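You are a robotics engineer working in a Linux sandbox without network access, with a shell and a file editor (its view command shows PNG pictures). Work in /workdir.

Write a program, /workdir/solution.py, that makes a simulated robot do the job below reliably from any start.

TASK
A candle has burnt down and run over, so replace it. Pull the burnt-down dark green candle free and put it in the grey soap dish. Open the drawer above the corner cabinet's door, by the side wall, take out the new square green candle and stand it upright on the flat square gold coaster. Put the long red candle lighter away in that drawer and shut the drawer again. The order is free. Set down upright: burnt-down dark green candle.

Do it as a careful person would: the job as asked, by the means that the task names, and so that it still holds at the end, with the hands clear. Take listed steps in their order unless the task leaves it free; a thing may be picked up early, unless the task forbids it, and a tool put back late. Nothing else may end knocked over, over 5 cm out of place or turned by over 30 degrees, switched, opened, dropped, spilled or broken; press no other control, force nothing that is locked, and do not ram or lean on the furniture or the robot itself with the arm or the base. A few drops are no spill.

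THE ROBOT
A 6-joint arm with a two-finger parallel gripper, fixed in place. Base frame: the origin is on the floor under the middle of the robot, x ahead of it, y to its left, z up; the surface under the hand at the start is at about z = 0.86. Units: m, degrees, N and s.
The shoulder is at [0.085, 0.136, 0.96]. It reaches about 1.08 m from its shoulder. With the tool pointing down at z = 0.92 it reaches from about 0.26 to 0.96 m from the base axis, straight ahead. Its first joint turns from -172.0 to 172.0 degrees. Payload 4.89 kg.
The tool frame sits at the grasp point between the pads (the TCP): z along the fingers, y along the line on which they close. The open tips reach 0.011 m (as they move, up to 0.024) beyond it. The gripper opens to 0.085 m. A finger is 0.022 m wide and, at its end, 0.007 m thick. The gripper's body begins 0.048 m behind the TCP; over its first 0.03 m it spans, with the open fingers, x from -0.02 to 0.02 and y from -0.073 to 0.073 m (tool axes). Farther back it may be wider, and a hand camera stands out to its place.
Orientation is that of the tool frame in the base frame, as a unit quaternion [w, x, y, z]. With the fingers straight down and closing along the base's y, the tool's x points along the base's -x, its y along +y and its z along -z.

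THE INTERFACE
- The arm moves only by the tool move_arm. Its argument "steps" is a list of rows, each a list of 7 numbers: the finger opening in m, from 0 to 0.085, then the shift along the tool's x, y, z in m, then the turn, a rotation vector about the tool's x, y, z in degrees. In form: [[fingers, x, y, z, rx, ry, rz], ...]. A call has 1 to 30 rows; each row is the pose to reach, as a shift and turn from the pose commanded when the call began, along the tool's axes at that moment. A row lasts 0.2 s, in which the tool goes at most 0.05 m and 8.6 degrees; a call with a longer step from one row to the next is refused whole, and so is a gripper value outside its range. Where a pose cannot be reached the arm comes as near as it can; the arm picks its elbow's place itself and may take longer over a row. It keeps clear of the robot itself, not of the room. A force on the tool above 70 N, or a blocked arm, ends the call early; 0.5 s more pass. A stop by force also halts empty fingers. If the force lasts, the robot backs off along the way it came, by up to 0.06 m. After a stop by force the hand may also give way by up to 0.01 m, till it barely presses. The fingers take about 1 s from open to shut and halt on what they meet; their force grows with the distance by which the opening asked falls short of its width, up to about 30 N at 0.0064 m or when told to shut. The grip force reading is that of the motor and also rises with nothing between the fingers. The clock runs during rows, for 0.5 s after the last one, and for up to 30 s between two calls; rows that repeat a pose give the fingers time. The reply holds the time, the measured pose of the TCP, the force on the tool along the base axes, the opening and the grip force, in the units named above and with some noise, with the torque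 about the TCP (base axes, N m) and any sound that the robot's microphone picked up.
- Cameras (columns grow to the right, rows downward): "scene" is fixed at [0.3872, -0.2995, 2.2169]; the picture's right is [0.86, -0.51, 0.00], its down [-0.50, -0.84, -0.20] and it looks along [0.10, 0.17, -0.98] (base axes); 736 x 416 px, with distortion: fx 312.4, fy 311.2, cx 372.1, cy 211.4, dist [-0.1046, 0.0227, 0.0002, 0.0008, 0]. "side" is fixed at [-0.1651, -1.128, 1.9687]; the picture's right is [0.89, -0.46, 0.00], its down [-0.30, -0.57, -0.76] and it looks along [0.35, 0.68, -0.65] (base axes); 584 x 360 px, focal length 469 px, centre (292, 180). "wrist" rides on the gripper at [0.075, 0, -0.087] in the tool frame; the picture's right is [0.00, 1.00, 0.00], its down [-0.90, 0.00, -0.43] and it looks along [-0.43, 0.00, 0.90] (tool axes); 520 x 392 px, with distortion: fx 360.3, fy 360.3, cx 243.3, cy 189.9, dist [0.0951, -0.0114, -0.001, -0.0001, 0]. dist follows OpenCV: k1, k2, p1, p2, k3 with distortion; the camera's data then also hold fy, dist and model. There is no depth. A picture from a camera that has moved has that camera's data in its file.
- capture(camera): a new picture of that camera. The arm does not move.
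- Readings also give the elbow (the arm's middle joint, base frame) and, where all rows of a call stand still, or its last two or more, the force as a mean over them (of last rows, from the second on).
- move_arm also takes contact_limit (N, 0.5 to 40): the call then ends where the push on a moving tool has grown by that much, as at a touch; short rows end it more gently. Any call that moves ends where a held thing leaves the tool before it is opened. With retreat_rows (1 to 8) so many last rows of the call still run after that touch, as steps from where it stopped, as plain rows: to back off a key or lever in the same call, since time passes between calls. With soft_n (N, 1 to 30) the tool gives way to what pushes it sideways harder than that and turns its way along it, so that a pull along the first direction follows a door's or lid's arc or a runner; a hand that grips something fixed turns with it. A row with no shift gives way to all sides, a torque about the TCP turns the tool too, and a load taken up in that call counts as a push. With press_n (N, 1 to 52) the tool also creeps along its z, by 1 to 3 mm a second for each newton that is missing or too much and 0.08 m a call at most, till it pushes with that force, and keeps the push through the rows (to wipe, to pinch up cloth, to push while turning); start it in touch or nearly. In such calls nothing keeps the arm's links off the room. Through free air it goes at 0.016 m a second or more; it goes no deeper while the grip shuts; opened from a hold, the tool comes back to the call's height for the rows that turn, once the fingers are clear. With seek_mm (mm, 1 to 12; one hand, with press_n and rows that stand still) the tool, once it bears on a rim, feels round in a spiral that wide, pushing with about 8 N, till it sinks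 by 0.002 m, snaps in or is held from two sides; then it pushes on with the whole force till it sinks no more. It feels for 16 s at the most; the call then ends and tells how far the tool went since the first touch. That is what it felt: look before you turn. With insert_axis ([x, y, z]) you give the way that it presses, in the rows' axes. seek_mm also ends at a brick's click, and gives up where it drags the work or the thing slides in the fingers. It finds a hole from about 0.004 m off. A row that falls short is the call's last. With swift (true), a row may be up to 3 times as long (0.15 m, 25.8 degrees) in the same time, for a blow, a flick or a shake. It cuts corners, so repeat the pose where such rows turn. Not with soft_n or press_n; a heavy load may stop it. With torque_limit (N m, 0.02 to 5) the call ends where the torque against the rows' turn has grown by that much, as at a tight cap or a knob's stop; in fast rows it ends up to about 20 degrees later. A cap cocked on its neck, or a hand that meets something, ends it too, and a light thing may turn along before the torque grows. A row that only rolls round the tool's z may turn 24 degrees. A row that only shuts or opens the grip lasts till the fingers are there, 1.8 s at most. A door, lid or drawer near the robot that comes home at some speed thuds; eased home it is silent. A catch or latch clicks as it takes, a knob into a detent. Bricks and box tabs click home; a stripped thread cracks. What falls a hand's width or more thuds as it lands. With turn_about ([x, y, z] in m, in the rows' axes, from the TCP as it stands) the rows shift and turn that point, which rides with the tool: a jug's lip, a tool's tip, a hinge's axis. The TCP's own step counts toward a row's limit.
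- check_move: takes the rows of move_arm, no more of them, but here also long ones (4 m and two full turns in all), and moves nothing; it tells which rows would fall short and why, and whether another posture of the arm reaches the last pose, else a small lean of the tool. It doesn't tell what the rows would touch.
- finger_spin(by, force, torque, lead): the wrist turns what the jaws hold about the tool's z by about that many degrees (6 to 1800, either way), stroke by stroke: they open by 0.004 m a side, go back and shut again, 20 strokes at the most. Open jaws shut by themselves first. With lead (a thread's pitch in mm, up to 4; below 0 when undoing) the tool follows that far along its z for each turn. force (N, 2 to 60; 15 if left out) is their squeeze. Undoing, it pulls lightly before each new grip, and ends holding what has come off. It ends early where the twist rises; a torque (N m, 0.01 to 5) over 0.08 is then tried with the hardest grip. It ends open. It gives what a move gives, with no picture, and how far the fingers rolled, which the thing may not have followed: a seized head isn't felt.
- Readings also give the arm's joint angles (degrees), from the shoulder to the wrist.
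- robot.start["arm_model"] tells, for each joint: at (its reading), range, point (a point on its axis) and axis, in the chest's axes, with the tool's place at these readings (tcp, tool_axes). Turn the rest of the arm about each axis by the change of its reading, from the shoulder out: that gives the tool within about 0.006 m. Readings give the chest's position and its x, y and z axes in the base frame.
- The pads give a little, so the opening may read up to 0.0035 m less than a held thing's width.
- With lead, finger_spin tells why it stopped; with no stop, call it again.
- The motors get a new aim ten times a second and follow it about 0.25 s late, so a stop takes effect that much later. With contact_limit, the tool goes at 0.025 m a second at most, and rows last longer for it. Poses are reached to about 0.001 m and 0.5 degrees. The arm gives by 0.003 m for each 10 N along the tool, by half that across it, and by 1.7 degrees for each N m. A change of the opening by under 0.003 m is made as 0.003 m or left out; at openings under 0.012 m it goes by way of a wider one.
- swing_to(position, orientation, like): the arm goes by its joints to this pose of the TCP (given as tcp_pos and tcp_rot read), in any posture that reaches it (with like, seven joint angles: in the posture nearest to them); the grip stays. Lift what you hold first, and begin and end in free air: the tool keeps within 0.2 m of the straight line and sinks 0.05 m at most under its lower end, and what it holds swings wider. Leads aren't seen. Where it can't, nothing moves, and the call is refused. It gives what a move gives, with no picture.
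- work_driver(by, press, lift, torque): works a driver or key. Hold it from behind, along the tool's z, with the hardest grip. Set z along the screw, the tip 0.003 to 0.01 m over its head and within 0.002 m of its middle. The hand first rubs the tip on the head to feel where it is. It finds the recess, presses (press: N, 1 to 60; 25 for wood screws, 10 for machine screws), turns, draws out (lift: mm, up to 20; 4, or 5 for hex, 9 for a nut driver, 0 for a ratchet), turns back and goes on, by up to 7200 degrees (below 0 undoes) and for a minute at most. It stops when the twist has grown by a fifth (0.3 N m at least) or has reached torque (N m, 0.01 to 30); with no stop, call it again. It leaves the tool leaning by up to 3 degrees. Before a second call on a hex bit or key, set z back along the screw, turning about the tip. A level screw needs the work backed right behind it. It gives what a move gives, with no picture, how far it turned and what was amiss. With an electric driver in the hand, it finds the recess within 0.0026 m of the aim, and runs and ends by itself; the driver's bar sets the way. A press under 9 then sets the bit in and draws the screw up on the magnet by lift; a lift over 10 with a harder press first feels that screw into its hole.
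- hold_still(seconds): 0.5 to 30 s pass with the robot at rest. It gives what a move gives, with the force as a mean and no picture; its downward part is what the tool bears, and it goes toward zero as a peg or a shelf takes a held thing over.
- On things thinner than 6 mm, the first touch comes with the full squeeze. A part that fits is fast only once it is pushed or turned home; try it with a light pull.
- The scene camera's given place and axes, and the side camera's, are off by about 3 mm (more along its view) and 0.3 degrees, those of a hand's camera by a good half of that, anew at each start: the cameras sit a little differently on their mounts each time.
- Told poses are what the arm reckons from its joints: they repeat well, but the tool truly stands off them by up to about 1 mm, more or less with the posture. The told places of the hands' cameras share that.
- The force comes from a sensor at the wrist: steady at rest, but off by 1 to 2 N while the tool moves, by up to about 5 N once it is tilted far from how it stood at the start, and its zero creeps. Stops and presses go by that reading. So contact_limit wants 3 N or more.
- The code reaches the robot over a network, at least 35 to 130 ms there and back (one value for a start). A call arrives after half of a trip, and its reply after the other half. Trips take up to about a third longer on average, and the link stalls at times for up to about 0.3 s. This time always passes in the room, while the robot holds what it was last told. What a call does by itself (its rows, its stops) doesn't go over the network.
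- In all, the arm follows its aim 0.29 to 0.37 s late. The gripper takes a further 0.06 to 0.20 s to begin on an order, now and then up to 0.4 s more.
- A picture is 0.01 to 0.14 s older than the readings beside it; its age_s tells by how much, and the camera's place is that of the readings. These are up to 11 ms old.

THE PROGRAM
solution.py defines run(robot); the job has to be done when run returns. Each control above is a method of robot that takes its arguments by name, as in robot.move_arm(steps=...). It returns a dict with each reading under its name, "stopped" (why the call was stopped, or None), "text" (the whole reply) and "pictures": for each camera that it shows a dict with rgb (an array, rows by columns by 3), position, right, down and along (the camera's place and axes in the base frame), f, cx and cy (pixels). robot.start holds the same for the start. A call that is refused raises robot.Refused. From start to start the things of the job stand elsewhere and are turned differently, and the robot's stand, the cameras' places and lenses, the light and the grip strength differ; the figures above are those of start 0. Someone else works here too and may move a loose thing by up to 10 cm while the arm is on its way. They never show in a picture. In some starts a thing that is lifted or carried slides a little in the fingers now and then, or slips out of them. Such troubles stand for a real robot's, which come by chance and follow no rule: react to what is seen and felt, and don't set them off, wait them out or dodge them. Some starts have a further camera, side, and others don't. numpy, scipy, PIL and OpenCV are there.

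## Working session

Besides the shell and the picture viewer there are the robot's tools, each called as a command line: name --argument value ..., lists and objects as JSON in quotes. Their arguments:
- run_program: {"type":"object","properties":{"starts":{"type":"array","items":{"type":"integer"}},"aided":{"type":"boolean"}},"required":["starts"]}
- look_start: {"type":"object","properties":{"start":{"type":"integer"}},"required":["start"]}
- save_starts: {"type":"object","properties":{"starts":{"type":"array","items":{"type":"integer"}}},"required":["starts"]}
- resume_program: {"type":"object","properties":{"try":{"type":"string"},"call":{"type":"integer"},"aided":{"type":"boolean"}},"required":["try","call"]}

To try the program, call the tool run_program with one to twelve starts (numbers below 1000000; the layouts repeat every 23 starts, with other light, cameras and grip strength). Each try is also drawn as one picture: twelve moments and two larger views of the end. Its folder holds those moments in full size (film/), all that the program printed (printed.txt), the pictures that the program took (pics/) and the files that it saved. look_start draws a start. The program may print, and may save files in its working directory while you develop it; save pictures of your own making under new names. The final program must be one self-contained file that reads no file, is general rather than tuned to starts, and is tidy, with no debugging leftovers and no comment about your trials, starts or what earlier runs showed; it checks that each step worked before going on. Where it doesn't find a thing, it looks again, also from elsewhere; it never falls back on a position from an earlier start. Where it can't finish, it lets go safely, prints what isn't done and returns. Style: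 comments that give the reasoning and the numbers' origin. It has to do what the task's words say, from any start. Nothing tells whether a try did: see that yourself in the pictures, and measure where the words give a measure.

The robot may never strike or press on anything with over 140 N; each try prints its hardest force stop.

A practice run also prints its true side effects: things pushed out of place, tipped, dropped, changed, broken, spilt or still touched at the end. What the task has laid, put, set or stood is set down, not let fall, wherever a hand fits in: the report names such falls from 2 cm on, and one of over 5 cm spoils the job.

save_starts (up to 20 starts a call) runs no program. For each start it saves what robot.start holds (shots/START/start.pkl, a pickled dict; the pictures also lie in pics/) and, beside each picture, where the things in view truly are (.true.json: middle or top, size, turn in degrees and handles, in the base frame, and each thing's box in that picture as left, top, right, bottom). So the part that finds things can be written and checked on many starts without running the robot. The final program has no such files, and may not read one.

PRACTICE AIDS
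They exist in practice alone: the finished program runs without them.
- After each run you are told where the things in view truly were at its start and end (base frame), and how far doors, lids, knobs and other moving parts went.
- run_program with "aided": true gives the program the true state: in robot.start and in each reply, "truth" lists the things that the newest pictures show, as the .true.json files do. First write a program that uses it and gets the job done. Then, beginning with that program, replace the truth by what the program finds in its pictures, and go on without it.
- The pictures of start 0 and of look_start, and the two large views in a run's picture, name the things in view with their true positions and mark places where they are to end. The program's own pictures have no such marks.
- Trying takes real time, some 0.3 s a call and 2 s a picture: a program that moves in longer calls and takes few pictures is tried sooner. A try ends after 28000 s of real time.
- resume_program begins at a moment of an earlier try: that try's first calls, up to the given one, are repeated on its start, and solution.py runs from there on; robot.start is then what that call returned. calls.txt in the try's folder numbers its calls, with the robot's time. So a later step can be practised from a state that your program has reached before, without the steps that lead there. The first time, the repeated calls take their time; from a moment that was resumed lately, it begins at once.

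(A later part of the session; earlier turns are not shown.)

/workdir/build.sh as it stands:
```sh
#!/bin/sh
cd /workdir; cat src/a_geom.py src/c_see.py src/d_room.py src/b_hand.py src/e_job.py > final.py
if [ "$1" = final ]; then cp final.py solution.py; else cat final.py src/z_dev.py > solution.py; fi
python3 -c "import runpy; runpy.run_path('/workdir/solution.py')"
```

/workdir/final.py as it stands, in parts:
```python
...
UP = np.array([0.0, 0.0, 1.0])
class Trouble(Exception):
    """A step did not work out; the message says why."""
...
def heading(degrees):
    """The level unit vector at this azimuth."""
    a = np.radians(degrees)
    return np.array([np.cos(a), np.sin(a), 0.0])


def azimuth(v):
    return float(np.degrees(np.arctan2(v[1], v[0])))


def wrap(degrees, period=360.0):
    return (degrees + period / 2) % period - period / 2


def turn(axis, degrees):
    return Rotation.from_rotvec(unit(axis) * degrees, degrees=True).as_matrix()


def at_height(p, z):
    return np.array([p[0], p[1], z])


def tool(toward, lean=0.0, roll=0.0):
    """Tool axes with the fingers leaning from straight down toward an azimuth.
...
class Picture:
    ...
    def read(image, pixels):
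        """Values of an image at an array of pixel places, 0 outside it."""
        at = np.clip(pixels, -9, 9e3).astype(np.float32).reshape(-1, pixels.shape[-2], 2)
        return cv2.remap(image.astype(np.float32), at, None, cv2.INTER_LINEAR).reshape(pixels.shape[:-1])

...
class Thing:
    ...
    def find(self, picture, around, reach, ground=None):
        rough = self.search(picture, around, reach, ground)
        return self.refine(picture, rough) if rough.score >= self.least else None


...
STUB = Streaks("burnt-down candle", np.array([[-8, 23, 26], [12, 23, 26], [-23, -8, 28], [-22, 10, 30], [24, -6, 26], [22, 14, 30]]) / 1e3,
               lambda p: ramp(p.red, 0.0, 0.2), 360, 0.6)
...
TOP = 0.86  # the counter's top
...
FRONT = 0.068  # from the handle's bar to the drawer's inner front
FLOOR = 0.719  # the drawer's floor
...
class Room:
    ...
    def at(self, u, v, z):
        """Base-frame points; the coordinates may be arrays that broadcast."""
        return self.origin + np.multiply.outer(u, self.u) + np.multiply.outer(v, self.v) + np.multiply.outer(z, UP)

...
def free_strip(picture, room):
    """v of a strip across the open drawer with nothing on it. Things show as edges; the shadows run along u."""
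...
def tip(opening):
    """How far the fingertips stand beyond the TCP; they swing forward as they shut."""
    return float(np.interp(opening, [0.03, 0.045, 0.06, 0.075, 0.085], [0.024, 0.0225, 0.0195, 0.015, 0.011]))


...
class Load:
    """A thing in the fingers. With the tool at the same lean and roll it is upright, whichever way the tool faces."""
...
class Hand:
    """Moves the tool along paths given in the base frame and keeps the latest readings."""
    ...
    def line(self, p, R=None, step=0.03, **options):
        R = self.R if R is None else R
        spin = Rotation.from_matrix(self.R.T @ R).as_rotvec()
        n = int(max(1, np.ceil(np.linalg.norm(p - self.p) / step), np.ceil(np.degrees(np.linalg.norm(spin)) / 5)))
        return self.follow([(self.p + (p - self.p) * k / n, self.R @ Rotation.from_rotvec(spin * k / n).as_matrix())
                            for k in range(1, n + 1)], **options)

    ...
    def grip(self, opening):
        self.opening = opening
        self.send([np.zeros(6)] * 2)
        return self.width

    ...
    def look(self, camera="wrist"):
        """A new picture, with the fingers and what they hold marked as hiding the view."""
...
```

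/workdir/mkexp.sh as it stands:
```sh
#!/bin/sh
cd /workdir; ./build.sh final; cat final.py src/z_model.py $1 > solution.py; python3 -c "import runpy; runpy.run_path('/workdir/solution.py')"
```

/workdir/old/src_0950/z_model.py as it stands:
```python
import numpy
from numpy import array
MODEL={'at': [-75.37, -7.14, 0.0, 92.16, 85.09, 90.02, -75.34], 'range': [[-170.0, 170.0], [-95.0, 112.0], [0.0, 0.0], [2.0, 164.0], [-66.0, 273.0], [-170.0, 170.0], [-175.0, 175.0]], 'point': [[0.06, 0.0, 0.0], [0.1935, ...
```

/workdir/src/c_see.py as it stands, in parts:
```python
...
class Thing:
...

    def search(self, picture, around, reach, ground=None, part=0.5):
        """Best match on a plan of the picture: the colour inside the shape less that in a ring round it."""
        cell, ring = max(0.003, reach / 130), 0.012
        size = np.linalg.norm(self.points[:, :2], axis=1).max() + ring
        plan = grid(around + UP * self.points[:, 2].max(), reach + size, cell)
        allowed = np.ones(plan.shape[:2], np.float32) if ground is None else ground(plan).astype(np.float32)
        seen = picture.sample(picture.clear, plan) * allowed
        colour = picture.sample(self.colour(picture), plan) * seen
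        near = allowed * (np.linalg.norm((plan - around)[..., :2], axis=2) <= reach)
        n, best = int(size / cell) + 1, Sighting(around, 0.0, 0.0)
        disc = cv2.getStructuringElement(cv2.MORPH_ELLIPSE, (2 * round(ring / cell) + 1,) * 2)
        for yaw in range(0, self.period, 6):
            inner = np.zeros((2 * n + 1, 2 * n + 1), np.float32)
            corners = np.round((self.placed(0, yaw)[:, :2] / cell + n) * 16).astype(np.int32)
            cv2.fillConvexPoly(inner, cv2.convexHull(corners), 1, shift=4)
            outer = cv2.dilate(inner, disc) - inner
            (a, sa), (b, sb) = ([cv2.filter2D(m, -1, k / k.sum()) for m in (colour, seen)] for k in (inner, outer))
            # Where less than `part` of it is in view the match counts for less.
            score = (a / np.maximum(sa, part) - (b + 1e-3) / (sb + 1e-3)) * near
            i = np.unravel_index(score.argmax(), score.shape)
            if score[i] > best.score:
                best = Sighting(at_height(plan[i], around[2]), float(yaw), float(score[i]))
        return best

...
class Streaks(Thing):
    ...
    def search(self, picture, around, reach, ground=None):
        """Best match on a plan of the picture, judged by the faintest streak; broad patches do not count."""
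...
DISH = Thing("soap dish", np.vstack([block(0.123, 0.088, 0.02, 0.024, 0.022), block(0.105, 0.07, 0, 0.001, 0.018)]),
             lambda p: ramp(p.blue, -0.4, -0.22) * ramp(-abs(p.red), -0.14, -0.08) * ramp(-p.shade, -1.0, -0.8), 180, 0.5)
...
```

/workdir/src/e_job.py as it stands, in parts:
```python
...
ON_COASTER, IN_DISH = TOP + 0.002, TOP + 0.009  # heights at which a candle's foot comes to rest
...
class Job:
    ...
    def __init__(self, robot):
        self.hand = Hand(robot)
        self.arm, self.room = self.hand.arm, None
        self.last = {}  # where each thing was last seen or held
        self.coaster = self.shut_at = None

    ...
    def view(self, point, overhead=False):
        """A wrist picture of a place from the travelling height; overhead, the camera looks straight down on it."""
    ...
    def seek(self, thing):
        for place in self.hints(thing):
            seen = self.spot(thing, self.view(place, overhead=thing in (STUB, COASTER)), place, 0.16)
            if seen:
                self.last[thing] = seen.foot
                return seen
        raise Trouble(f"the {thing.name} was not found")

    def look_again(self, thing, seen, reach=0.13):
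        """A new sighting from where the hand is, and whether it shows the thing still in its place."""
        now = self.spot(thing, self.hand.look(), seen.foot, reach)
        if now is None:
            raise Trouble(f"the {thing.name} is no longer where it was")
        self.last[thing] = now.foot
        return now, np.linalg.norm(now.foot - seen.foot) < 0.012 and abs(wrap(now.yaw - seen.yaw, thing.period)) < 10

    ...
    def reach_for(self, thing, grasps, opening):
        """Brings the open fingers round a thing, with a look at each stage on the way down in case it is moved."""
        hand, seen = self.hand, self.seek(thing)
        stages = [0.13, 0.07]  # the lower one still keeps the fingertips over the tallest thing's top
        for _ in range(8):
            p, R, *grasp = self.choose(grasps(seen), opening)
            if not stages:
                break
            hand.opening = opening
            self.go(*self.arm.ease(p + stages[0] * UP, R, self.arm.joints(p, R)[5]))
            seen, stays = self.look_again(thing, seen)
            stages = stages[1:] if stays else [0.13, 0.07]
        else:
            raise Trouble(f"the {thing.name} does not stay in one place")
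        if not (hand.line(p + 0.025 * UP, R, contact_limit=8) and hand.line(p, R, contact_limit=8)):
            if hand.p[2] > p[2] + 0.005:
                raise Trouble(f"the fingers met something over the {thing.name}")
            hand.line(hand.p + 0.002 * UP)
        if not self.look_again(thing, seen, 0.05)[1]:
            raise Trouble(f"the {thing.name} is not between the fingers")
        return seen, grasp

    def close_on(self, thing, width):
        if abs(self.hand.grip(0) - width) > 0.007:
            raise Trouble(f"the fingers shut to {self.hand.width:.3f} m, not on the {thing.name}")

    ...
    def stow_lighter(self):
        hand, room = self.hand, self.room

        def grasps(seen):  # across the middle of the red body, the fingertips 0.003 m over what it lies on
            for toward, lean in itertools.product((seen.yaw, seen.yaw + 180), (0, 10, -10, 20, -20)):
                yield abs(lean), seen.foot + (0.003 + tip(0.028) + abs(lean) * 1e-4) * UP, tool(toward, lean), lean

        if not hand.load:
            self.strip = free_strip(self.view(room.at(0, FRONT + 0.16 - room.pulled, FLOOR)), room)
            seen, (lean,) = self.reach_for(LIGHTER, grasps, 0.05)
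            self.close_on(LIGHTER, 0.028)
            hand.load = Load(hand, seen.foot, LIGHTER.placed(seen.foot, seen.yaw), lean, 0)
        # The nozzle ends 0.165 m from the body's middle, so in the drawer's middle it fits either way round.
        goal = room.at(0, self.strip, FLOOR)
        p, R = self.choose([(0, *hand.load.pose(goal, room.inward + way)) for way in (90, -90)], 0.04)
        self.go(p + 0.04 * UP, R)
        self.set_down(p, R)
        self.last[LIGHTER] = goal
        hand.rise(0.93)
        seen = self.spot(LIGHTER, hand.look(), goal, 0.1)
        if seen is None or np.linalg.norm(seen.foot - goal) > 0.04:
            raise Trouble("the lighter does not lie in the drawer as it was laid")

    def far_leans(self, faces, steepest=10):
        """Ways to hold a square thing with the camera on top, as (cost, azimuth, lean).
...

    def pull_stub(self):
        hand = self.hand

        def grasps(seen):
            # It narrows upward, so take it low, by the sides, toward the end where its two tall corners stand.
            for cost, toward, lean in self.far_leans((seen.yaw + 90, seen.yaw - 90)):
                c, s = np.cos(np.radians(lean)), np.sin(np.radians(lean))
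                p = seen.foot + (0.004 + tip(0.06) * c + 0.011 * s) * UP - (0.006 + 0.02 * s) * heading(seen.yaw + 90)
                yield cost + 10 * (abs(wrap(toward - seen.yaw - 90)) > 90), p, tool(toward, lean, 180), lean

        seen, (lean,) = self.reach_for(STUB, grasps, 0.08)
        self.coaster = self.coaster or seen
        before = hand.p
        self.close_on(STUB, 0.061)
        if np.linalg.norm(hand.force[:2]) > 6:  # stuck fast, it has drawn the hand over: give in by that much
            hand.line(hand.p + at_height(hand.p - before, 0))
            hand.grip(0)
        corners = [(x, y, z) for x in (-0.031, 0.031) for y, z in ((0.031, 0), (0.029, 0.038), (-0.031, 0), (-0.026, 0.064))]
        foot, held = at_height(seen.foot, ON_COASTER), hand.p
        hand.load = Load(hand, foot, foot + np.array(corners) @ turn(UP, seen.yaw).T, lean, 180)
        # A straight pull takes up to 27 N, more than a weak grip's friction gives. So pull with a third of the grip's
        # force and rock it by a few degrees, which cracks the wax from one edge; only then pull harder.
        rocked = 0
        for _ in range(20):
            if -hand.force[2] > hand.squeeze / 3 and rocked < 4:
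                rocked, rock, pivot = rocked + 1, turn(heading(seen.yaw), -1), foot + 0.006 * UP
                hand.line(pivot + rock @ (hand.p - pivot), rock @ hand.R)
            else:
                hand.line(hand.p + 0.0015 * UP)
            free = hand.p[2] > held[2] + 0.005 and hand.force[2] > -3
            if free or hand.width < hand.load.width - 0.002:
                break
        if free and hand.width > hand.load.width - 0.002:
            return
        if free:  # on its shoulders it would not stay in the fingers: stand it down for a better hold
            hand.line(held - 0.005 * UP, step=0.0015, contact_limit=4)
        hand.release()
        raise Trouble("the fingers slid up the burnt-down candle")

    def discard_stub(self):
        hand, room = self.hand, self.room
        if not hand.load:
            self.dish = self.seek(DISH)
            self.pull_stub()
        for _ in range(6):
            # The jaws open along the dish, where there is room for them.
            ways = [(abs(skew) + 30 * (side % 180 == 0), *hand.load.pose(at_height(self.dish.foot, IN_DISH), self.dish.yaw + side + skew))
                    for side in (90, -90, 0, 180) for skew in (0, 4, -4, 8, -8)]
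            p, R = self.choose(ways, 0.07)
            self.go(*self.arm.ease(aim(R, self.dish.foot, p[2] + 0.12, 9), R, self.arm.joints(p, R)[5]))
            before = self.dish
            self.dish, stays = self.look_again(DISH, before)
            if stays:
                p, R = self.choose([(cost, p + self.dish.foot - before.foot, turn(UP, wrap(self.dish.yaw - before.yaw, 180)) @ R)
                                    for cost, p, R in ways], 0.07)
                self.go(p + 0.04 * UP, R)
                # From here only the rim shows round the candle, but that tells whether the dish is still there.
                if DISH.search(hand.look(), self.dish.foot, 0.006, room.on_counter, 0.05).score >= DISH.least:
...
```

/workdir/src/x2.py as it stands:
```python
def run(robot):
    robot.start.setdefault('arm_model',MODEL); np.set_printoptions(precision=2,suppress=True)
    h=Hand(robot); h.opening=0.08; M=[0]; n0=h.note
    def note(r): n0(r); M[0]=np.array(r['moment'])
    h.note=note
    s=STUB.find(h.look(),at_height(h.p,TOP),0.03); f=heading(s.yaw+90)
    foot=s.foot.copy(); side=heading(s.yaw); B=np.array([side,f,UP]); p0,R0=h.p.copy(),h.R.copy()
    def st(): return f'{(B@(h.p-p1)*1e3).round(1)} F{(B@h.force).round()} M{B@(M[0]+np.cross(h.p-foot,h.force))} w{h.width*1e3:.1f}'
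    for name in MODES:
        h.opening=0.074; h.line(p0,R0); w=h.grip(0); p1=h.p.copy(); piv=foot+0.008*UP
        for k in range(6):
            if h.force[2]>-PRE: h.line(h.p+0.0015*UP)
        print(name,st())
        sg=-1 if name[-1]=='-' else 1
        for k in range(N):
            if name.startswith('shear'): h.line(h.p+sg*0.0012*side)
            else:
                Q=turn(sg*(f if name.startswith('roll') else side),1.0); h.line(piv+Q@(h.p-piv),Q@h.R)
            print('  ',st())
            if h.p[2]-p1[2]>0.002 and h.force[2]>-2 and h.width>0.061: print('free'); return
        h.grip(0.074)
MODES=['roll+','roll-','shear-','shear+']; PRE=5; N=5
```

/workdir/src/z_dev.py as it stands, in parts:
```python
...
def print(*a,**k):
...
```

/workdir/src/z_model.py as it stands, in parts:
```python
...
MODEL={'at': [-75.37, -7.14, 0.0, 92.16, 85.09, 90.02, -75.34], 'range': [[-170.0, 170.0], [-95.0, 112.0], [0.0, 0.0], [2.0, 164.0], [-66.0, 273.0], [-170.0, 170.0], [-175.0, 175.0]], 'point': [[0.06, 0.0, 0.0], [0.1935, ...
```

resume_program --try "runs/028_start7" --call 50

```text
start 7: the program ran to its end; ended at 152 s after 53 calls; force stops 0; side effects: none; picture: runs/029_start7/film.png
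truly, at the start (base frame, m): burnt-down candle middle [0.938, 0.271, 0.894], turned -81.0 degrees; soap dish middle [0.587, 0.026, 0.872], turned 44.0 degrees; corner cabinet drawer middle [0.817, 0.032, 0.737], slid to 0.0 (shut 0.0, open 0.615); candle coaster middle [0.938, 0.273, 0.861], turned -81.0 degrees; candle lighter middle [0.338, 0.256, 0.87], turned 37.0 degrees; small dish middle [0.707, 0.149, 0.875], turned -45.0 degrees; plastic scraper middle [0.586, 0.254, 0.867], turned -41.0 degrees; soap pump middle [0.755, 0.301, 1.003], slid to -0.0 (shut 0.0, open 0.009); bath oil cap middle [0.799, 0.247, 0.975], turned -80.0 degrees; mouthwash cap middle [0.732, 0.35, 0.97], turned -85.0 degrees; hand soap bottle middle [0.757, 0.301, 0.924], turned -72.0 degrees; bath oil bottle middle [0.799, 0.247, 0.919], turned -80.0 degrees; mouthwash bottle middle [0.732, 0.35, 0.918], turned -85.0 degrees
truly, at the end (base frame, m): burnt-down candle middle [0.934, 0.28, 0.894], turned -76.0 degrees; soap dish middle [0.587, 0.026, 0.872], turned 44.0 degrees; corner cabinet drawer middle [0.536, -0.248, 0.737], slid to 0.3965 (shut 0.0, open 0.615); new square candle middle [0.53, -0.487, 0.754], turned -101.0 degrees; candle coaster middle [0.938, 0.273, 0.861], turned -81.0 degrees; candle lighter middle [0.571, -0.291, 0.729], turned -44.0 degrees; corner cabinet drawer inside top [0.587, -0.198, 0.72], turned -45.0 degrees; wax drip middle [0.925, 0.309, 0.861], turned -81.0 degrees; wax lump middle [0.897, 0.234, 0.862], turned -81.0 degrees; wax slab middle [0.953, 0.214, 0.865], turned -81.0 degrees; wax run middle [1.018, 0.274, 0.862], turned -81.0 degrees; tube cap middle [0.849, 0.385, 0.87], turned 164.0 degrees; bath oil bottle middle [0.799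, 0.247, 0.919], turned -80.0 degrees; face wash tube middle [0.849, 0.385, 0.935], turned 164.0 degrees; hand soap bottle middle [0.757, 0.301, 0.924], turned -72.0 degrees; toothbrush middle [0.864, 0.442, 0.959], turned -157.0 degrees
truly, parts that move: corner cabinet drawer slides from 0 (shut) to 615 (open) mm: 0 at the start, 0 to 396.5 on the way, 396.5 at the end; soap pump slides from 0 (shut) to 9 (open) mm: -0 at the start, -0 to -0 on the way, -0 at the end; vanity light switch turns from -25 (shut) to 25 (open) degrees: 25 at the start, 25 to 25 on the way, 25 at the end; corner cabinet door turns from 0 (shut) to 108 (open) degrees: 0 at the start, 0 to 0 on the way, 0 at the end; top vanity drawer slides from 0 (shut) to 615 (open) mm: 0 at the start, 0 to 0 on the way, 0 at the end; second vanity drawer slides from 0 (shut) to 615 (open) mm: 0 at the start, 0 to 0 on the way, 0 at the end
roll+ [0.  0.  0.2] F[ 7.  1. -6.] M[ 0.03 -0.22 -0.3 ] w62.9
   [0.2 0.5 0.5] F[ 6.  1. -5.] M[ 0.03 -0.24 -0.56] w62.9
   [0.7 0.3 1.2] F[ 7.  1. -3.] M[ 0.05 -0.27 -0.57] w62.9
   [0.8 0.3 1.4] F[ 6.  1. -3.] M[ 0.09 -0.3  -0.51] w62.9
   [0.9 0.1 1.9] F[ 4.  1. -2.] M[ 0.12 -0.52 -0.74] w62.9
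   [1.1 0.2 2.2] F[ 3.  1. -2.] M[ 0.13 -0.62 -0.58] w62.9
roll- [0.  0.1 0.4] F[10.  1. -7.] M[ 0.1   0.01 -0.28] w62.9
   [0.  0.1 0.6] F[ 9.  1. -6.] M[ 0.08 -0.03 -0.4 ] w62.9
   [-0.4  0.1  1.2] F[ 9.  1. -5.] M[-0.02  0.03 -0.4 ] w62.4
   [-0.8  0.   1.7] F[11.  1. -5.] M[ 0.01  0.15 -0.35] w62.4
   [-1.4 -0.3  2.1] F[11.  0. -4.] M[-0.01  0.21 -0.25] w61.9
   [-1.7 -0.2  2.5] F[10.  1. -3.] M[-0.08  0.17 -0.34] w61.9
shear- [0.1 0.3 0.2] F[13.  2. -5.] M[ 0.    0.05 -0.27] w62.4
   [-0.   0.3  0.2] F[17.  1. -6.] M[ 0.01  0.2  -0.29] w61.9
   [-0.1  0.2  0.3] F[18.  3. -6.] M[-0.02  0.23 -0.27] w61.9
   [-0.2  0.2  0.3] F[21.  2. -6.] M[ 0.03  0.27 -0.24] w61.9
   [-0.3  0.2  0.4] F[24.  1. -6.] M[ 0.02  0.34 -0.23] w61.9
   [-0.3  0.2  0.5] F[26.  3. -6.] M[-0.01  0.37 -0.22] w61.9
shear+ [-16.   -1.1   4. ] F[-0.  0. -0.] M[-0.04 -0.09 -0.04] w60.5
   [-14.2  -1.3   3.8] F[-0.  0. -0.] M[-0.06 -0.05 -0.01] w60.5
   [-12.9  -1.7   3.4] F[-0.  1. -1.] M[-0.1  -0.08 -0.03] w60.5
   [-11.3  -1.7   3.4] F[-0. -0. -1.] M[ 0.02 -0.01 -0.02] w60.5
   [-10.7  -0.8   3.5] F[-0.  0. -1.] M[-0.09 -0.03 -0.01] w60.5
   [-9.  -1.2  4.3] F[-0.  0. -1.] M[-0.09 -0.05 -0.03] w60.5
```

```bash
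cd /workdir && python3 - <<'E'
s=open('src/x2.py').read()
s=s.replace("MODES=['roll+','roll-','shear-','shear+']; PRE=5; N=5","MODES=['shear-']; PRE=6; N=16")
s=s.replace("h.force[2]>-2 and h.width>0.061","np.linalg.norm(h.force)<3")
open('src/x2.py','w').write(s)
E
./mkexp.sh src/x2.py
```

```text
(no output)
```

resume_program --try "runs/028_start7" --call 50

```text
start 7: the program ran to its end; ended at 116 s after 21 calls; force stops 0; side effects: stub is still touched; picture: runs/030_start7/film.png
truly, at the start (base frame, m): burnt-down candle middle [0.938, 0.271, 0.894], turned -81.0 degrees; soap dish middle [0.587, 0.026, 0.872], turned 44.0 degrees; corner cabinet drawer middle [0.817, 0.032, 0.737], slid to 0.0 (shut 0.0, open 0.615); candle coaster middle [0.938, 0.273, 0.861], turned -81.0 degrees; candle lighter middle [0.338, 0.256, 0.87], turned 37.0 degrees; small dish middle [0.707, 0.149, 0.875], turned -45.0 degrees; plastic scraper middle [0.586, 0.254, 0.867], turned -41.0 degrees; soap pump middle [0.755, 0.301, 1.003], slid to -0.0 (shut 0.0, open 0.009); bath oil cap middle [0.799, 0.247, 0.975], turned -80.0 degrees; mouthwash cap middle [0.732, 0.35, 0.97], turned -85.0 degrees; hand soap bottle middle [0.757, 0.301, 0.924], turned -72.0 degrees; bath oil bottle middle [0.799, 0.247, 0.919], turned -80.0 degrees; mouthwash bottle middle [0.732, 0.35, 0.918], turned -85.0 degrees
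truly, at the end (base frame, m): burnt-down candle middle [0.935, 0.289, 0.895], turned -77.0 degrees; soap dish middle [0.587, 0.026, 0.872], turned 44.0 degrees; corner cabinet drawer middle [0.536, -0.248, 0.737], slid to 0.3965 (shut 0.0, open 0.615); new square candle middle [0.53, -0.487, 0.754], turned -101.0 degrees; candle coaster middle [0.938, 0.273, 0.861], turned -81.0 degrees; candle lighter middle [0.571, -0.291, 0.729], turned -44.0 degrees; corner cabinet drawer inside top [0.587, -0.198, 0.72], turned -45.0 degrees; wax lump middle [0.897, 0.234, 0.862], turned -81.0 degrees; wax slab middle [0.953, 0.214, 0.865], turned -81.0 degrees; wax run middle [1.018, 0.274, 0.862], turned -81.0 degrees; tube cap middle [0.849, 0.385, 0.87], turned 164.0 degrees; face wash tube middle [0.849, 0.385, 0.935], turned 164.0 degrees; bath oil bottle middle [0.799, 0.247, 0.919], turned -80.0 degrees; hand soap bottle middle [0.757, 0.301, 0.924], turned -72.0 degrees; toothbrush middle [0.864, 0.442, 0.959], turned -157.0 degrees; toothbrush middle [0.876, 0.454, 0.95], turned -175.0 degrees
truly, parts that move: corner cabinet drawer slides from 0 (shut) to 615 (open) mm: 0 at the start, 0 to 396.5 on the way, 396.5 at the end; soap pump slides from 0 (shut) to 9 (open) mm: -0 at the start, -0 to -0 on the way, -0 at the end
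shear- [0.  0.  0.3] F[ 6.  1. -7.] M[ 0.08 -0.23 -0.34] w62.9
   [0.  0.  0.4] F[ 8.  3. -8.] M[ 0.07 -0.22 -0.35] w62.9
   [-0.1  0.   0.5] F[11.  3. -7.] M[ 0.02 -0.15 -0.35] w62.9
   [-0.1  0.   0.6] F[12.  1. -7.] M[ 0.03 -0.12 -0.37] w62.9
   [-0.2  0.1  0.9] F[15. -0. -7.] M[ 0.06 -0.05 -0.4 ] w62.9
   [-0.3  0.   1.1] F[17.  2. -7.] M[ 0.01 -0.04 -0.37] w62.4
   [-0.3  0.3  1.8] F[20.  1. -6.] M[ 0.03  0.06 -0.37] w62.4
   [-0.4  0.4  1.9] F[22.  0. -6.] M[ 0.03  0.12 -0.33] w62.4
   [-0.4  0.4  1.9] F[24.  2. -6.] M[ 0.05  0.15 -0.31] w62.4
   [-0.7  0.2  2.3] F[27.  1. -6.] M[ 0.08  0.24 -0.28] w62.4
   [-0.7  0.1  3. ] F[30.  0. -5.] M[ 0.12  0.39 -0.23] w61.9
   [-0.7  0.1  3.1] F[31.  2. -5.] M[ 0.06  0.4  -0.22] w61.9
   [-0.8  0.1  3.5] F[34.  1. -5.] M[ 0.08  0.49 -0.18] w61.9
   [-19.1  -0.8   5.8] F[-0.  0.  0.] M[-0.06 -0.07  0.  ] w60.7
free
```

```bash
cd /workdir && for r in 024 025 026 027; do echo == $r; cat runs/${r}_start2/printed.txt | cut -c1-420; done; grep -n "pull\|stub" aided_v1.py | head -20
```

```text
== 024
lean 14.108534535022027 skew 4.731475504254263
-0.028 16:56.7 Fz1 | 12:57.5 Fz2 | 8:60.9 Fz2 | 5:61.1 Fz-1 | 3:61.5 Fz-0
-0.021 16:56.7 Fz4 | 12:60.9 Fz1 | 8:61.1 Fz-1 | 5:61.1 Fz1 | 3:61.5 Fz4
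-0.014 16:58.4 Fz3 | 12:61.5 Fz1 | 8:61.5 Fz1 | 5:61.5 Fz2 | 3:61.5 Fz7
-0.007 16:59.2 Fz1 | 12:60.9 Fz1 | 8:61.5 Fz1 | 5:61.5 Fz2 | 3:T0.7 61.5 Fz4
0 16:58.8 Fz-1 | 12:60.5 Fz-1 | 8:61.1 Fz1 | 5:61.1 Fz3 | 3:61.1 Fz5
0.007 16:58.8 Fz2 | 12:60.5 Fz-1 | 8:61.1 Fz-0 | 5:61.5 Fz2 | 3:T1.2 61.5 Fz4
0.014 16:60.9 Fz0 | 12:60.9 Fz-0 | 8:60.9 Fz1 | 5:61.5 Fz-1 | 3:61.5 Fz2
0.021 16:58.0 Fz2 | 12:58.4 Fz-1 | 8:60.1 Fz-0 | 5:60.9 Fz-0 | 3:60.9 Fz2
== 025
-0.021 0.006 14 4.7 q6 171.0 True w61.1 F[-1.  -6.   1.2] 0.2/-9.2 0.3/-12.4 0.4/-15.6 0.5/-15.3 [  2.2  -4.7 -15.3] 0.0611
-0.021 0.004 14 4.7 q6 171.0 True w61.5 F[-1.5 -2.1  0.8] 0.3/-10.4 0.5/-14.7 9.9/-2.8 10.1/-1.3 [-0.2  0.6 -1.3] 0.0615
free
== 026
-0.005 0.004 14 4.7 q6 171.0 True w61.5 F[ 0.6 -3.2  2.6] +0.3/-9.5 w0.4/-9.7 +0.4/-11.4 w0.5/-11.5 w0.5/-11.5 +0.7/-15.0 w0.8/-14.5 w0.8/-14.4 +0.9/-15.9 w1.0/-15.9 +1.0/-17.5 w1.1/-17.3 +1.1/-19.2 w1.2/-18.5 +1.2/-20.4 w1.1/-19.5 +15.1/-1.9 [ 0.1 -0.8 -1.9] 0.0611
== 027
twist | 0.3 F[ 2. -3. -8.] M[ 0.21 -0.29 -0.81] w61.5 | 0.3 F[ 2. -3. -8.] M[ 0.22 -0.32 -1.03] w61.5 | 0.5 F[ 2. -3. -8.] M[ 0.09 -0.2  -1.16] w61.9 | 0.5 F[ 2. -3. -8.] M[ 0.11 -0.15 -1.43] w61.9
twist- | 0.3 F[ 4.  1. -9.] M[ 0.17 -0.2   0.1 ] w61.5 | 0.5 F[ 4. -0. -9.] M[ 0.23 -0.25  0.31] w61.1 | 0.7 F[ 6. -2. -8.] M[ 0.2  -0.36  0.46] w61.1 | 0.9 F[ 6. -4. -8.] M[ 0.15 -0.31  0.42] w61.1
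pitch | 0.3 F[  4.   3. -11.] M[ 0.04 -0.07 -0.29] w61.5 | 0.3 F[ 4.  2. -9.] M[ 0.03 -0.07 -0.31] w61.5 | 0.4 F[ 3.  2. -9.] M[ 0.08 -0.12 -0.33] w61.5 | 0.5 F[ 4.  2. -9.] M[ 0.03  0.06 -0.26] w61.5
pitch- | 0.4 F[  4.   1. -10.] M[ 0.15 -0.42 -0.29] w61.5 | 5.7 F[ 0.  0. -2.] M[ 0.01  0.04 -0.02] w61.5
free
209:        s.handle=handle; s.inward=inward; s.v=heading(inward); s.u=heading(inward-90); s.pulled=0.0
214:        d=-s.pulled
260:    h.line(h.p-0.40*room.v,step=0.02); room.pulled=(shut-h.p)@room.v; opened=h.p.copy()
283:        spot=room.at(-0.04,-room.pulled+0.315,FLOOR+0.01); a=near_yaw(spot,az-90,180); R=tool(a); p=spot-R@off
299:        h.travel(over(c+0.2*UP-0.06*heading(ga))); h.look('wrist','stub1')
300:        h.travel(over(c+0.14*UP+0.0*heading(ga))); h.look('wrist','stub2')
301:        h.travel(over(c+0.08*UP-0.02*heading(ga))); h.look('wrist','stub3'); show('burnt-down candle')
302:        h.line(c+0.025*UP,R,contact_limit=8); h.line(c,R,contact_limit=8); h.look('wrist','stub4'); h.grip(0); off=h.R.T@(np.array(t['centre'])-h.p); Rg=h.R.copy()
303:        h.look('wrist','stubheld'); show('burnt-down candle')
307:        h.line(*over(c+0.11*UP-0.0*heading(ga))); h.look('wrist','stubheld'); show('burnt-down candle')
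319:        h.grip(0.075); rise(1.02); h.opening=0.085; h.look('wrist','stubput'); show('burnt-down candle'); show('soap dish'); h.look('scene','stubput')
322:        print('retry stub',room.local(t['centre']),t['tilt'])
```

```bash
cd /workdir && cat > src/x2.py <<'E'
def run(robot):
    robot.start.setdefault('arm_model',MODEL); np.set_printoptions(precision=2,suppress=True)
    h=Hand(robot); h.opening=0.08; M=[0]; n0=h.note
    def note(r): n0(r); M[0]=np.array(r['moment'])
    h.note=note
    s=STUB.find(h.look(),at_height(h.p,TOP),0.03); f=heading(s.yaw+90)
    foot=s.foot.copy(); side=heading(s.yaw); B=np.array([side,f,UP]); p0,R0=h.p.copy(),h.R.copy()
    print('grasp',B@(p0-foot)*1e3, azimuth(R0[:,1])-s.yaw)
    def st(): return f'{(B@(h.p-p1)*1e3).round(1)} F{(B@h.force).round()} M{B@(M[0]+np.cross(h.p-foot,h.force))} w{h.width*1e3:.1f}'
    h.line(p0+0.03*UP-0.015*f); h.grip(0); p1=h.p.copy(); print(st()); h.look()
    peak=0
    for k in range(20):
        h.line(h.p-0.0012*side); print('  ',st()); F=np.linalg.norm(h.force)
        if F<peak/2 and peak>8: print('free'); break
        peak=max(peak,F)
    h.look(); h.line(p1); h.grip(0.08); h.line(h.p+0.05*UP); h.look()
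E
./mkexp.sh src/x2.py
```

```text
(no output)
```

resume_program --try "runs/028_start7" --call 50

```text
start 7: the program ran to its end; ended at 108 s after 14 calls; force stops 0; side effects: none; picture: runs/031_start7/film.png
truly, at the start (base frame, m): burnt-down candle middle [0.938, 0.271, 0.894], turned -81.0 degrees; soap dish middle [0.587, 0.026, 0.872], turned 44.0 degrees; corner cabinet drawer middle [0.817, 0.032, 0.737], slid to 0.0 (shut 0.0, open 0.615); candle coaster middle [0.938, 0.273, 0.861], turned -81.0 degrees; candle lighter middle [0.338, 0.256, 0.87], turned 37.0 degrees; small dish middle [0.707, 0.149, 0.875], turned -45.0 degrees; plastic scraper middle [0.586, 0.254, 0.867], turned -41.0 degrees; soap pump middle [0.755, 0.301, 1.003], slid to -0.0 (shut 0.0, open 0.009); bath oil cap middle [0.799, 0.247, 0.975], turned -80.0 degrees; mouthwash cap middle [0.732, 0.35, 0.97], turned -85.0 degrees; hand soap bottle middle [0.757, 0.301, 0.924], turned -72.0 degrees; bath oil bottle middle [0.799, 0.247, 0.919], turned -80.0 degrees; mouthwash bottle middle [0.732, 0.35, 0.918], turned -85.0 degrees
truly, at the end (base frame, m): burnt-down candle middle [0.938, 0.271, 0.894], turned -81.0 degrees; soap dish middle [0.587, 0.026, 0.872], turned 44.0 degrees; corner cabinet drawer middle [0.536, -0.248, 0.737], slid to 0.3965 (shut 0.0, open 0.615); new square candle middle [0.53, -0.487, 0.754], turned -101.0 degrees; candle coaster middle [0.938, 0.273, 0.861], turned -81.0 degrees; candle lighter middle [0.571, -0.291, 0.729], turned -44.0 degrees; corner cabinet drawer inside top [0.587, -0.198, 0.72], turned -45.0 degrees; wax lump middle [0.897, 0.234, 0.862], turned -81.0 degrees; wax drip middle [0.925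, 0.309, 0.861], turned -81.0 degrees; wax slab middle [0.953, 0.214, 0.865], turned -81.0 degrees; bath oil bottle middle [0.799, 0.247, 0.919], turned -80.0 degrees; face wash tube middle [0.849, 0.385, 0.935], turned 164.0 degrees; wax run middle [1.018, 0.274, 0.862], turned -81.0 degrees; tube cap middle [0.849, 0.385, 0.87], turned 164.0 degrees; hand soap bottle middle [0.757, 0.301, 0.924], turned -72.0 degrees; toothbrush middle [0.864, 0.442, 0.959], turned -157.0 degrees
truly, parts that move: corner cabinet drawer slides from 0 (shut) to 615 (open) mm: 0 at the start, 0 to 396.5 on the way, 396.5 at the end; soap pump slides from 0 (shut) to 9 (open) mm: -0 at the start, -0 to -0 on the way, -0 at the end
grasp [-0.05 -8.34 25.8 ] -352.9927621091725
[0. 0. 0.] F[ 5. -2.  2.] M[-0.05 -0.03  0.12] w52.3
   [0. 0. 0.] F[ 5. -1.  2.] M[-0.1   0.01  0.12] w52.3
   [-0.  -0.1  0. ] F[9. 0. 2.] M[-0.28  0.34  0.29] w52.3
   [-0.1 -0.1  0. ] F[11. -3.  2.] M[-0.07  0.52  0.36] w52.3
   [-0.1 -0.1  0. ] F[13. -1.  2.] M[-0.19  0.58  0.41] w52.3
   [-8.4 -0.  -0.3] F[-1.  0.  2.] M[-0.11 -0.05 -0.02] w52.3
free
```

```bash
cd /workdir && python3 - <<'E'
def sub(f,a,b,n=1):
    s=open(f).read(); assert s.count(a)>=1,(f,a); open(f,'w').write(s.replace(a,b,n))
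J='src/e_job.py'
sub('src/c_see.py','ground=None, part=0.5)','ground=None, part=0.75)')
sub(J,'''        if not self.look_again(thing, seen, 0.05)[1]:
''','''        if thing.search(hand.look(), seen.foot, 0.008).score < thing.least:
''')
s=open(J).read()
a=s.index('    def pull_stub(self):'); b=s.index('    def discard_stub(')
s=s[:a]+'''    def pull_stub(self):
        """Pulls the burnt-down candle straight up. If the wax holds better than the pads, loosens it instead."""
        hand = self.hand

        def grasps(seen):
            # Only its lowest 0.01 m has upright sides, so the fingers go down to 0.004 m over the counter.
            for cost, toward, lean in self.far_leans((seen.yaw + 90, seen.yaw - 90)):
                c, s = np.cos(np.radians(lean)), np.sin(np.radians(lean))
                p = seen.foot + (0.004 + tip(0.06) * c + 0.011 * s) * UP - (0.006 + 0.02 * s) * heading(seen.yaw + 90)
                yield cost + 10 * (abs(wrap(toward - seen.yaw - 90)) > 90), p, tool(toward, lean, 180), lean

        seen, (lean,) = self.reach_for(STUB, grasps, 0.08)
        self.coaster = self.coaster or seen
        self.close_on(STUB, 0.061)
        held, foot = hand.p, at_height(seen.foot, max(seen.foot[2], ON_COASTER))
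        for _ in range(15):  # each call adds about 5 N, and the hand stays put till the wax or the pads give
            hand.line(hand.p + 0.002 * UP)
            if hand.p[2] > held[2] + 0.004:
                break
        if hand.force[2] > -3.5 and hand.width > 0.059:
            foot = foot + hand.p - held
            corners = [(x, y, z) for x in (-0.031, 0.031) for y, z in ((0.031, 0), (0.029, 0.038), (-0.031, 0), (-0.026, 0.064))]
            hand.load = Load(hand, foot, foot + np.array(corners) @ turn(UP, seen.yaw).T, lean, 180)
            return
        # Its two tall corners are a lever: pushed sideways there, the wax cracks at about 15 N.
        hand.grip(0.08)
        hand.line(seen.foot + (held[2] - seen.foot[2] + 0.03) * UP - 0.023 * heading(seen.yaw + 90))
        hand.grip(0)
        held = hand.p
        for _ in range(20):
            hand.line(hand.p - 0.0012 * heading(seen.yaw))  # away from the wax that has run out beside it
            if np.linalg.norm(hand.p - held) > 0.004 or np.linalg.norm(hand.force) > 35:
                break
        hand.line(held)
        hand.grip(0.08)

'''+s[b:]
s=s.replace('''            self.dish = self.seek(DISH)
            self.pull_stub()
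''','''            self.dish = self.seek(DISH)
            for _ in range(3):
                self.pull_stub()
                if hand.load:
                    break
            else:
                raise Trouble("the burnt-down candle does not come free")
''')
s=s.replace('''        if not hand.load:
            self.strip = free_strip(self.view(room.at(0, FRONT + 0.16 - room.pulled, FLOOR)), room)
''','''        if self.strip is None:
            self.strip = free_strip(self.view(room.at(0, FRONT + 0.16 - room.pulled, FLOOR)), room)
        if not hand.load:
''')
s=s.replace("self.coaster = self.shut_at = None","self.coaster = self.dish = self.strip = None")
open(J,'w').write(s)
E
./build.sh
```

```text
(no output)
```

run_program --starts '[2,7]'

```text
start 2: the program ran to its end; ended at 190 s after 111 calls; force stops 0; side effects: bath oil tipped; bath oil was pushed out of place; new candle is still touched; picture: runs/032_start2/film.png
truly, at the start (base frame, m): burnt-down candle middle [1.009, 0.2, 0.894], turned -81.0 degrees; soap dish middle [0.639, -0.116, 0.872], turned 35.0 degrees; corner cabinet drawer middle [0.887, -0.039, 0.737], slid to 0.0 (shut 0.0, open 0.615); candle coaster middle [1.008, 0.202, 0.861], turned -81.0 degrees; candle lighter middle [0.31, 0.266, 0.87], turned -162.0 degrees; candle lid middle [0.651, 0.403, 0.923], turned -45.0 degrees; lighter button middle [0.328, 0.272, 0.884], slid to -0.0 (shut 0.0, open 0.005); candle snuffer middle [0.476, 0.462, 0.877], turned 133.0 degrees; jar candle middle [0.651, 0.403, 0.893], turned -45.0 degrees; plastic scraper middle [0.657, 0.183, 0.867], turned -41.0 degrees; tealight holder middle [0.576, 0.484, 0.873], turned -45.0 degrees; mouthwash cap middle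 [0.802, 0.279, 0.97], turned -85.0 degrees; soap pump middle [0.826, 0.23, 1.003], slid to -0.0 (shut 0.0, open 0.009); spray bottle middle [0.566, 0.601, 0.995], turned -60.0 degrees; mouthwash bottle middle [0.802, 0.279, 0.918], turned -85.0 degrees; top vanity drawer middle [0.51, 0.34, 0.742], slid to 0.0 (shut 0.0, open 0.615)
truly, at the end (base frame, m): burnt-down candle middle [0.638, -0.118, 0.901], turned 34.0 degrees; soap dish middle [0.639, -0.116, 0.872], turned 35.0 degrees; corner cabinet drawer middle [0.606, -0.32, 0.737], slid to 0.3976 (shut 0.0, open 0.615); new square candle middle [0.937, 0.189, 0.993], turned -171.0 degrees; candle coaster middle [1.008, 0.202, 0.861], turned -81.0 degrees; candle lighter middle [0.564, -0.286, 0.729], turned 135.0 degrees; corner cabinet drawer inside top [0.656, -0.27, 0.72], turned -45.0 degrees; bath oil bottle middle [0.894, 0.252, 0.891], turned -20.0 degrees; hand soap bottle middle [0.828, 0.23, 0.924], turned -72.0 degrees; wax lump middle [0.968, 0.163, 0.862], turned -81.0 degrees; face wash tube middle [0.926, 0.328, 0.935], turned 153.0 degrees; wax drip middle [0.996, 0.238, 0.861], turned -81.0 degrees; mouthwash cap middle [0.802, 0.279, 0.97], turned -85.0 degrees; bath oil cap middle [0.912, 0.305, 0.891], turned -20.0 degrees; wax slab middle [1.023, 0.143, 0.865], turned -81.0 degrees; mouthwash bottle middle [0.802, 0.279, 0.918], turned -85.0 degrees
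truly, parts that move: corner cabinet drawer slides from 0 (shut) to 615 (open) mm: 0 at the start, 0 to 397.6 on the way, 397.6 at the end; lighter button slides from 0 (shut) to 5 (open) mm: -0 at the start, -0 to -0 on the way, -0 at the end; soap pump slides from 0 (shut) to 9 (open) mm: -0 at the start, -0 to -0 on the way, -0 at the end; top vanity drawer slides from 0 (shut) to 615 (open) mm: 0 at the start, 0 to 0 on the way, 0 at the end; vanity light switch turns from -25 (shut) to 25 (open) degrees: 25 at the start, 25 to 25 on the way, 25 at the end; corner cabinet door turns from 0 (shut) to 108 (open) degrees: 0 at the start, 0 to 0 on the way, 0 at the end; lighter safety slide slides from 0 (shut) to 10 (open) mm: 0 at the start, 0 to 0 on the way, 0 at the end; second vanity drawer slides from 0 (shut) to 615 (open) mm: 0 at the start, 0 to 0 on the way, 0 at the end
53.5 trying again: it slipped out of the fingers
178.8 trying again: the coaster is no longer where it was
181.2 trying again: the coaster is no longer where it was
183.8 trying again: the coaster is no longer where it was
186.5 trying again: the coaster is no longer where it was
188.9 trying again: the coaster is no longer where it was
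190.3 Not done: stand the new candle on the coaster (the coaster is no longer where it was).

start 7: the program ran to its end; ended at 221 s after 124 calls; force stops 0; side effects: bath oil tipped; bath oil was pushed out of place; new candle is still touched; picture: runs/032_start7/film.png
truly, at the start (base frame, m): burnt-down candle middle [0.938, 0.271, 0.894], turned -81.0 degrees; soap dish middle [0.587, 0.026, 0.872], turned 44.0 degrees; corner cabinet drawer middle [0.817, 0.032, 0.737], slid to 0.0 (shut 0.0, open 0.615); candle coaster middle [0.938, 0.273, 0.861], turned -81.0 degrees; candle lighter middle [0.338, 0.256, 0.87], turned 37.0 degrees; small dish middle [0.707, 0.149, 0.875], turned -45.0 degrees; plastic scraper middle [0.586, 0.254, 0.867], turned -41.0 degrees; soap pump middle [0.755, 0.301, 1.003], slid to -0.0 (shut 0.0, open 0.009); bath oil cap middle [0.799, 0.247, 0.975], turned -80.0 degrees; mouthwash cap middle [0.732, 0.35, 0.97], turned -85.0 degrees; hand soap bottle middle [0.757, 0.301, 0.924], turned -72.0 degrees; bath oil bottle middle [0.799, 0.247, 0.919], turned -80.0 degrees; mouthwash bottle middle [0.732, 0.35, 0.918], turned -85.0 degrees
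truly, at the end (base frame, m): burnt-down candle middle [0.587, 0.026, 0.901], turned 41.0 degrees; soap dish middle [0.587, 0.026, 0.872], turned 44.0 degrees; corner cabinet drawer middle [0.536, -0.248, 0.737], slid to 0.3965 (shut 0.0, open 0.615); new square candle middle [0.874, 0.272, 0.993], turned 96.0 degrees; candle coaster middle [0.938, 0.273, 0.861], turned -81.0 degrees; candle lighter middle [0.57, -0.29, 0.729], turned -44.0 degrees; corner cabinet drawer inside top [0.587, -0.198, 0.72], turned -45.0 degrees; bath oil bottle middle [0.849, 0.307, 0.891], turned -32.0 degrees; bath oil cap middle [0.879, 0.355, 0.891], turned -32.0 degrees; wax lump middle [0.897, 0.234, 0.862], turned -81.0 degrees; wax drip middle [0.925, 0.309, 0.861], turned -81.0 degrees; hand soap bottle middle [0.757, 0.301, 0.924], turned -72.0 degrees; face wash tube middle [0.858, 0.406, 0.935], turned -171.0 degrees; wax slab middle [0.953, 0.214, 0.865], turned -81.0 degrees; toothbrush middle [0.865, 0.443, 0.959], turned -158.0 degrees; toothbrush middle [0.876, 0.454, 0.95], turned -176.0 degrees
truly, parts that move: corner cabinet drawer slides from 0 (shut) to 615 (open) mm: 0 at the start, 0 to 396.5 on the way, 396.5 at the end; soap pump slides from 0 (shut) to 9 (open) mm: -0 at the start, -0 to -0 on the way, -0 at the end; vanity light switch turns from -25 (shut) to 25 (open) degrees: 25 at the start, 25 to 25 on the way, 25 at the end; corner cabinet door turns from 0 (shut) to 108 (open) degrees: 0 at the start, 0 to 0 on the way, 0 at the end; top vanity drawer slides from 0 (shut) to 615 (open) mm: 0 at the start, 0 to 0 on the way, 0 at the end; lighter safety slide slides from 0 (shut) to 10 (open) mm: 0 at the start, 0 to 0 on the way, 0 at the end;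 lighter button slides from 0 (shut) to 5 (open) mm: -0 at the start, -0 to -0 on the way, -0 at the end; second vanity drawer slides from 0 (shut) to 615 (open) mm: 0 at the start, 0 to 0 on the way, 0 at the end
168.8 trying again: the hand cannot get at it
212.5 trying again: the coaster is no longer where it was
215.0 trying again: the coaster is no longer where it was
217.5 trying again: the coaster is no longer where it was
219.9 trying again: the coaster is no longer where it was
221.2 Not done: stand the new candle on the coaster (the coaster is no longer where it was).
```

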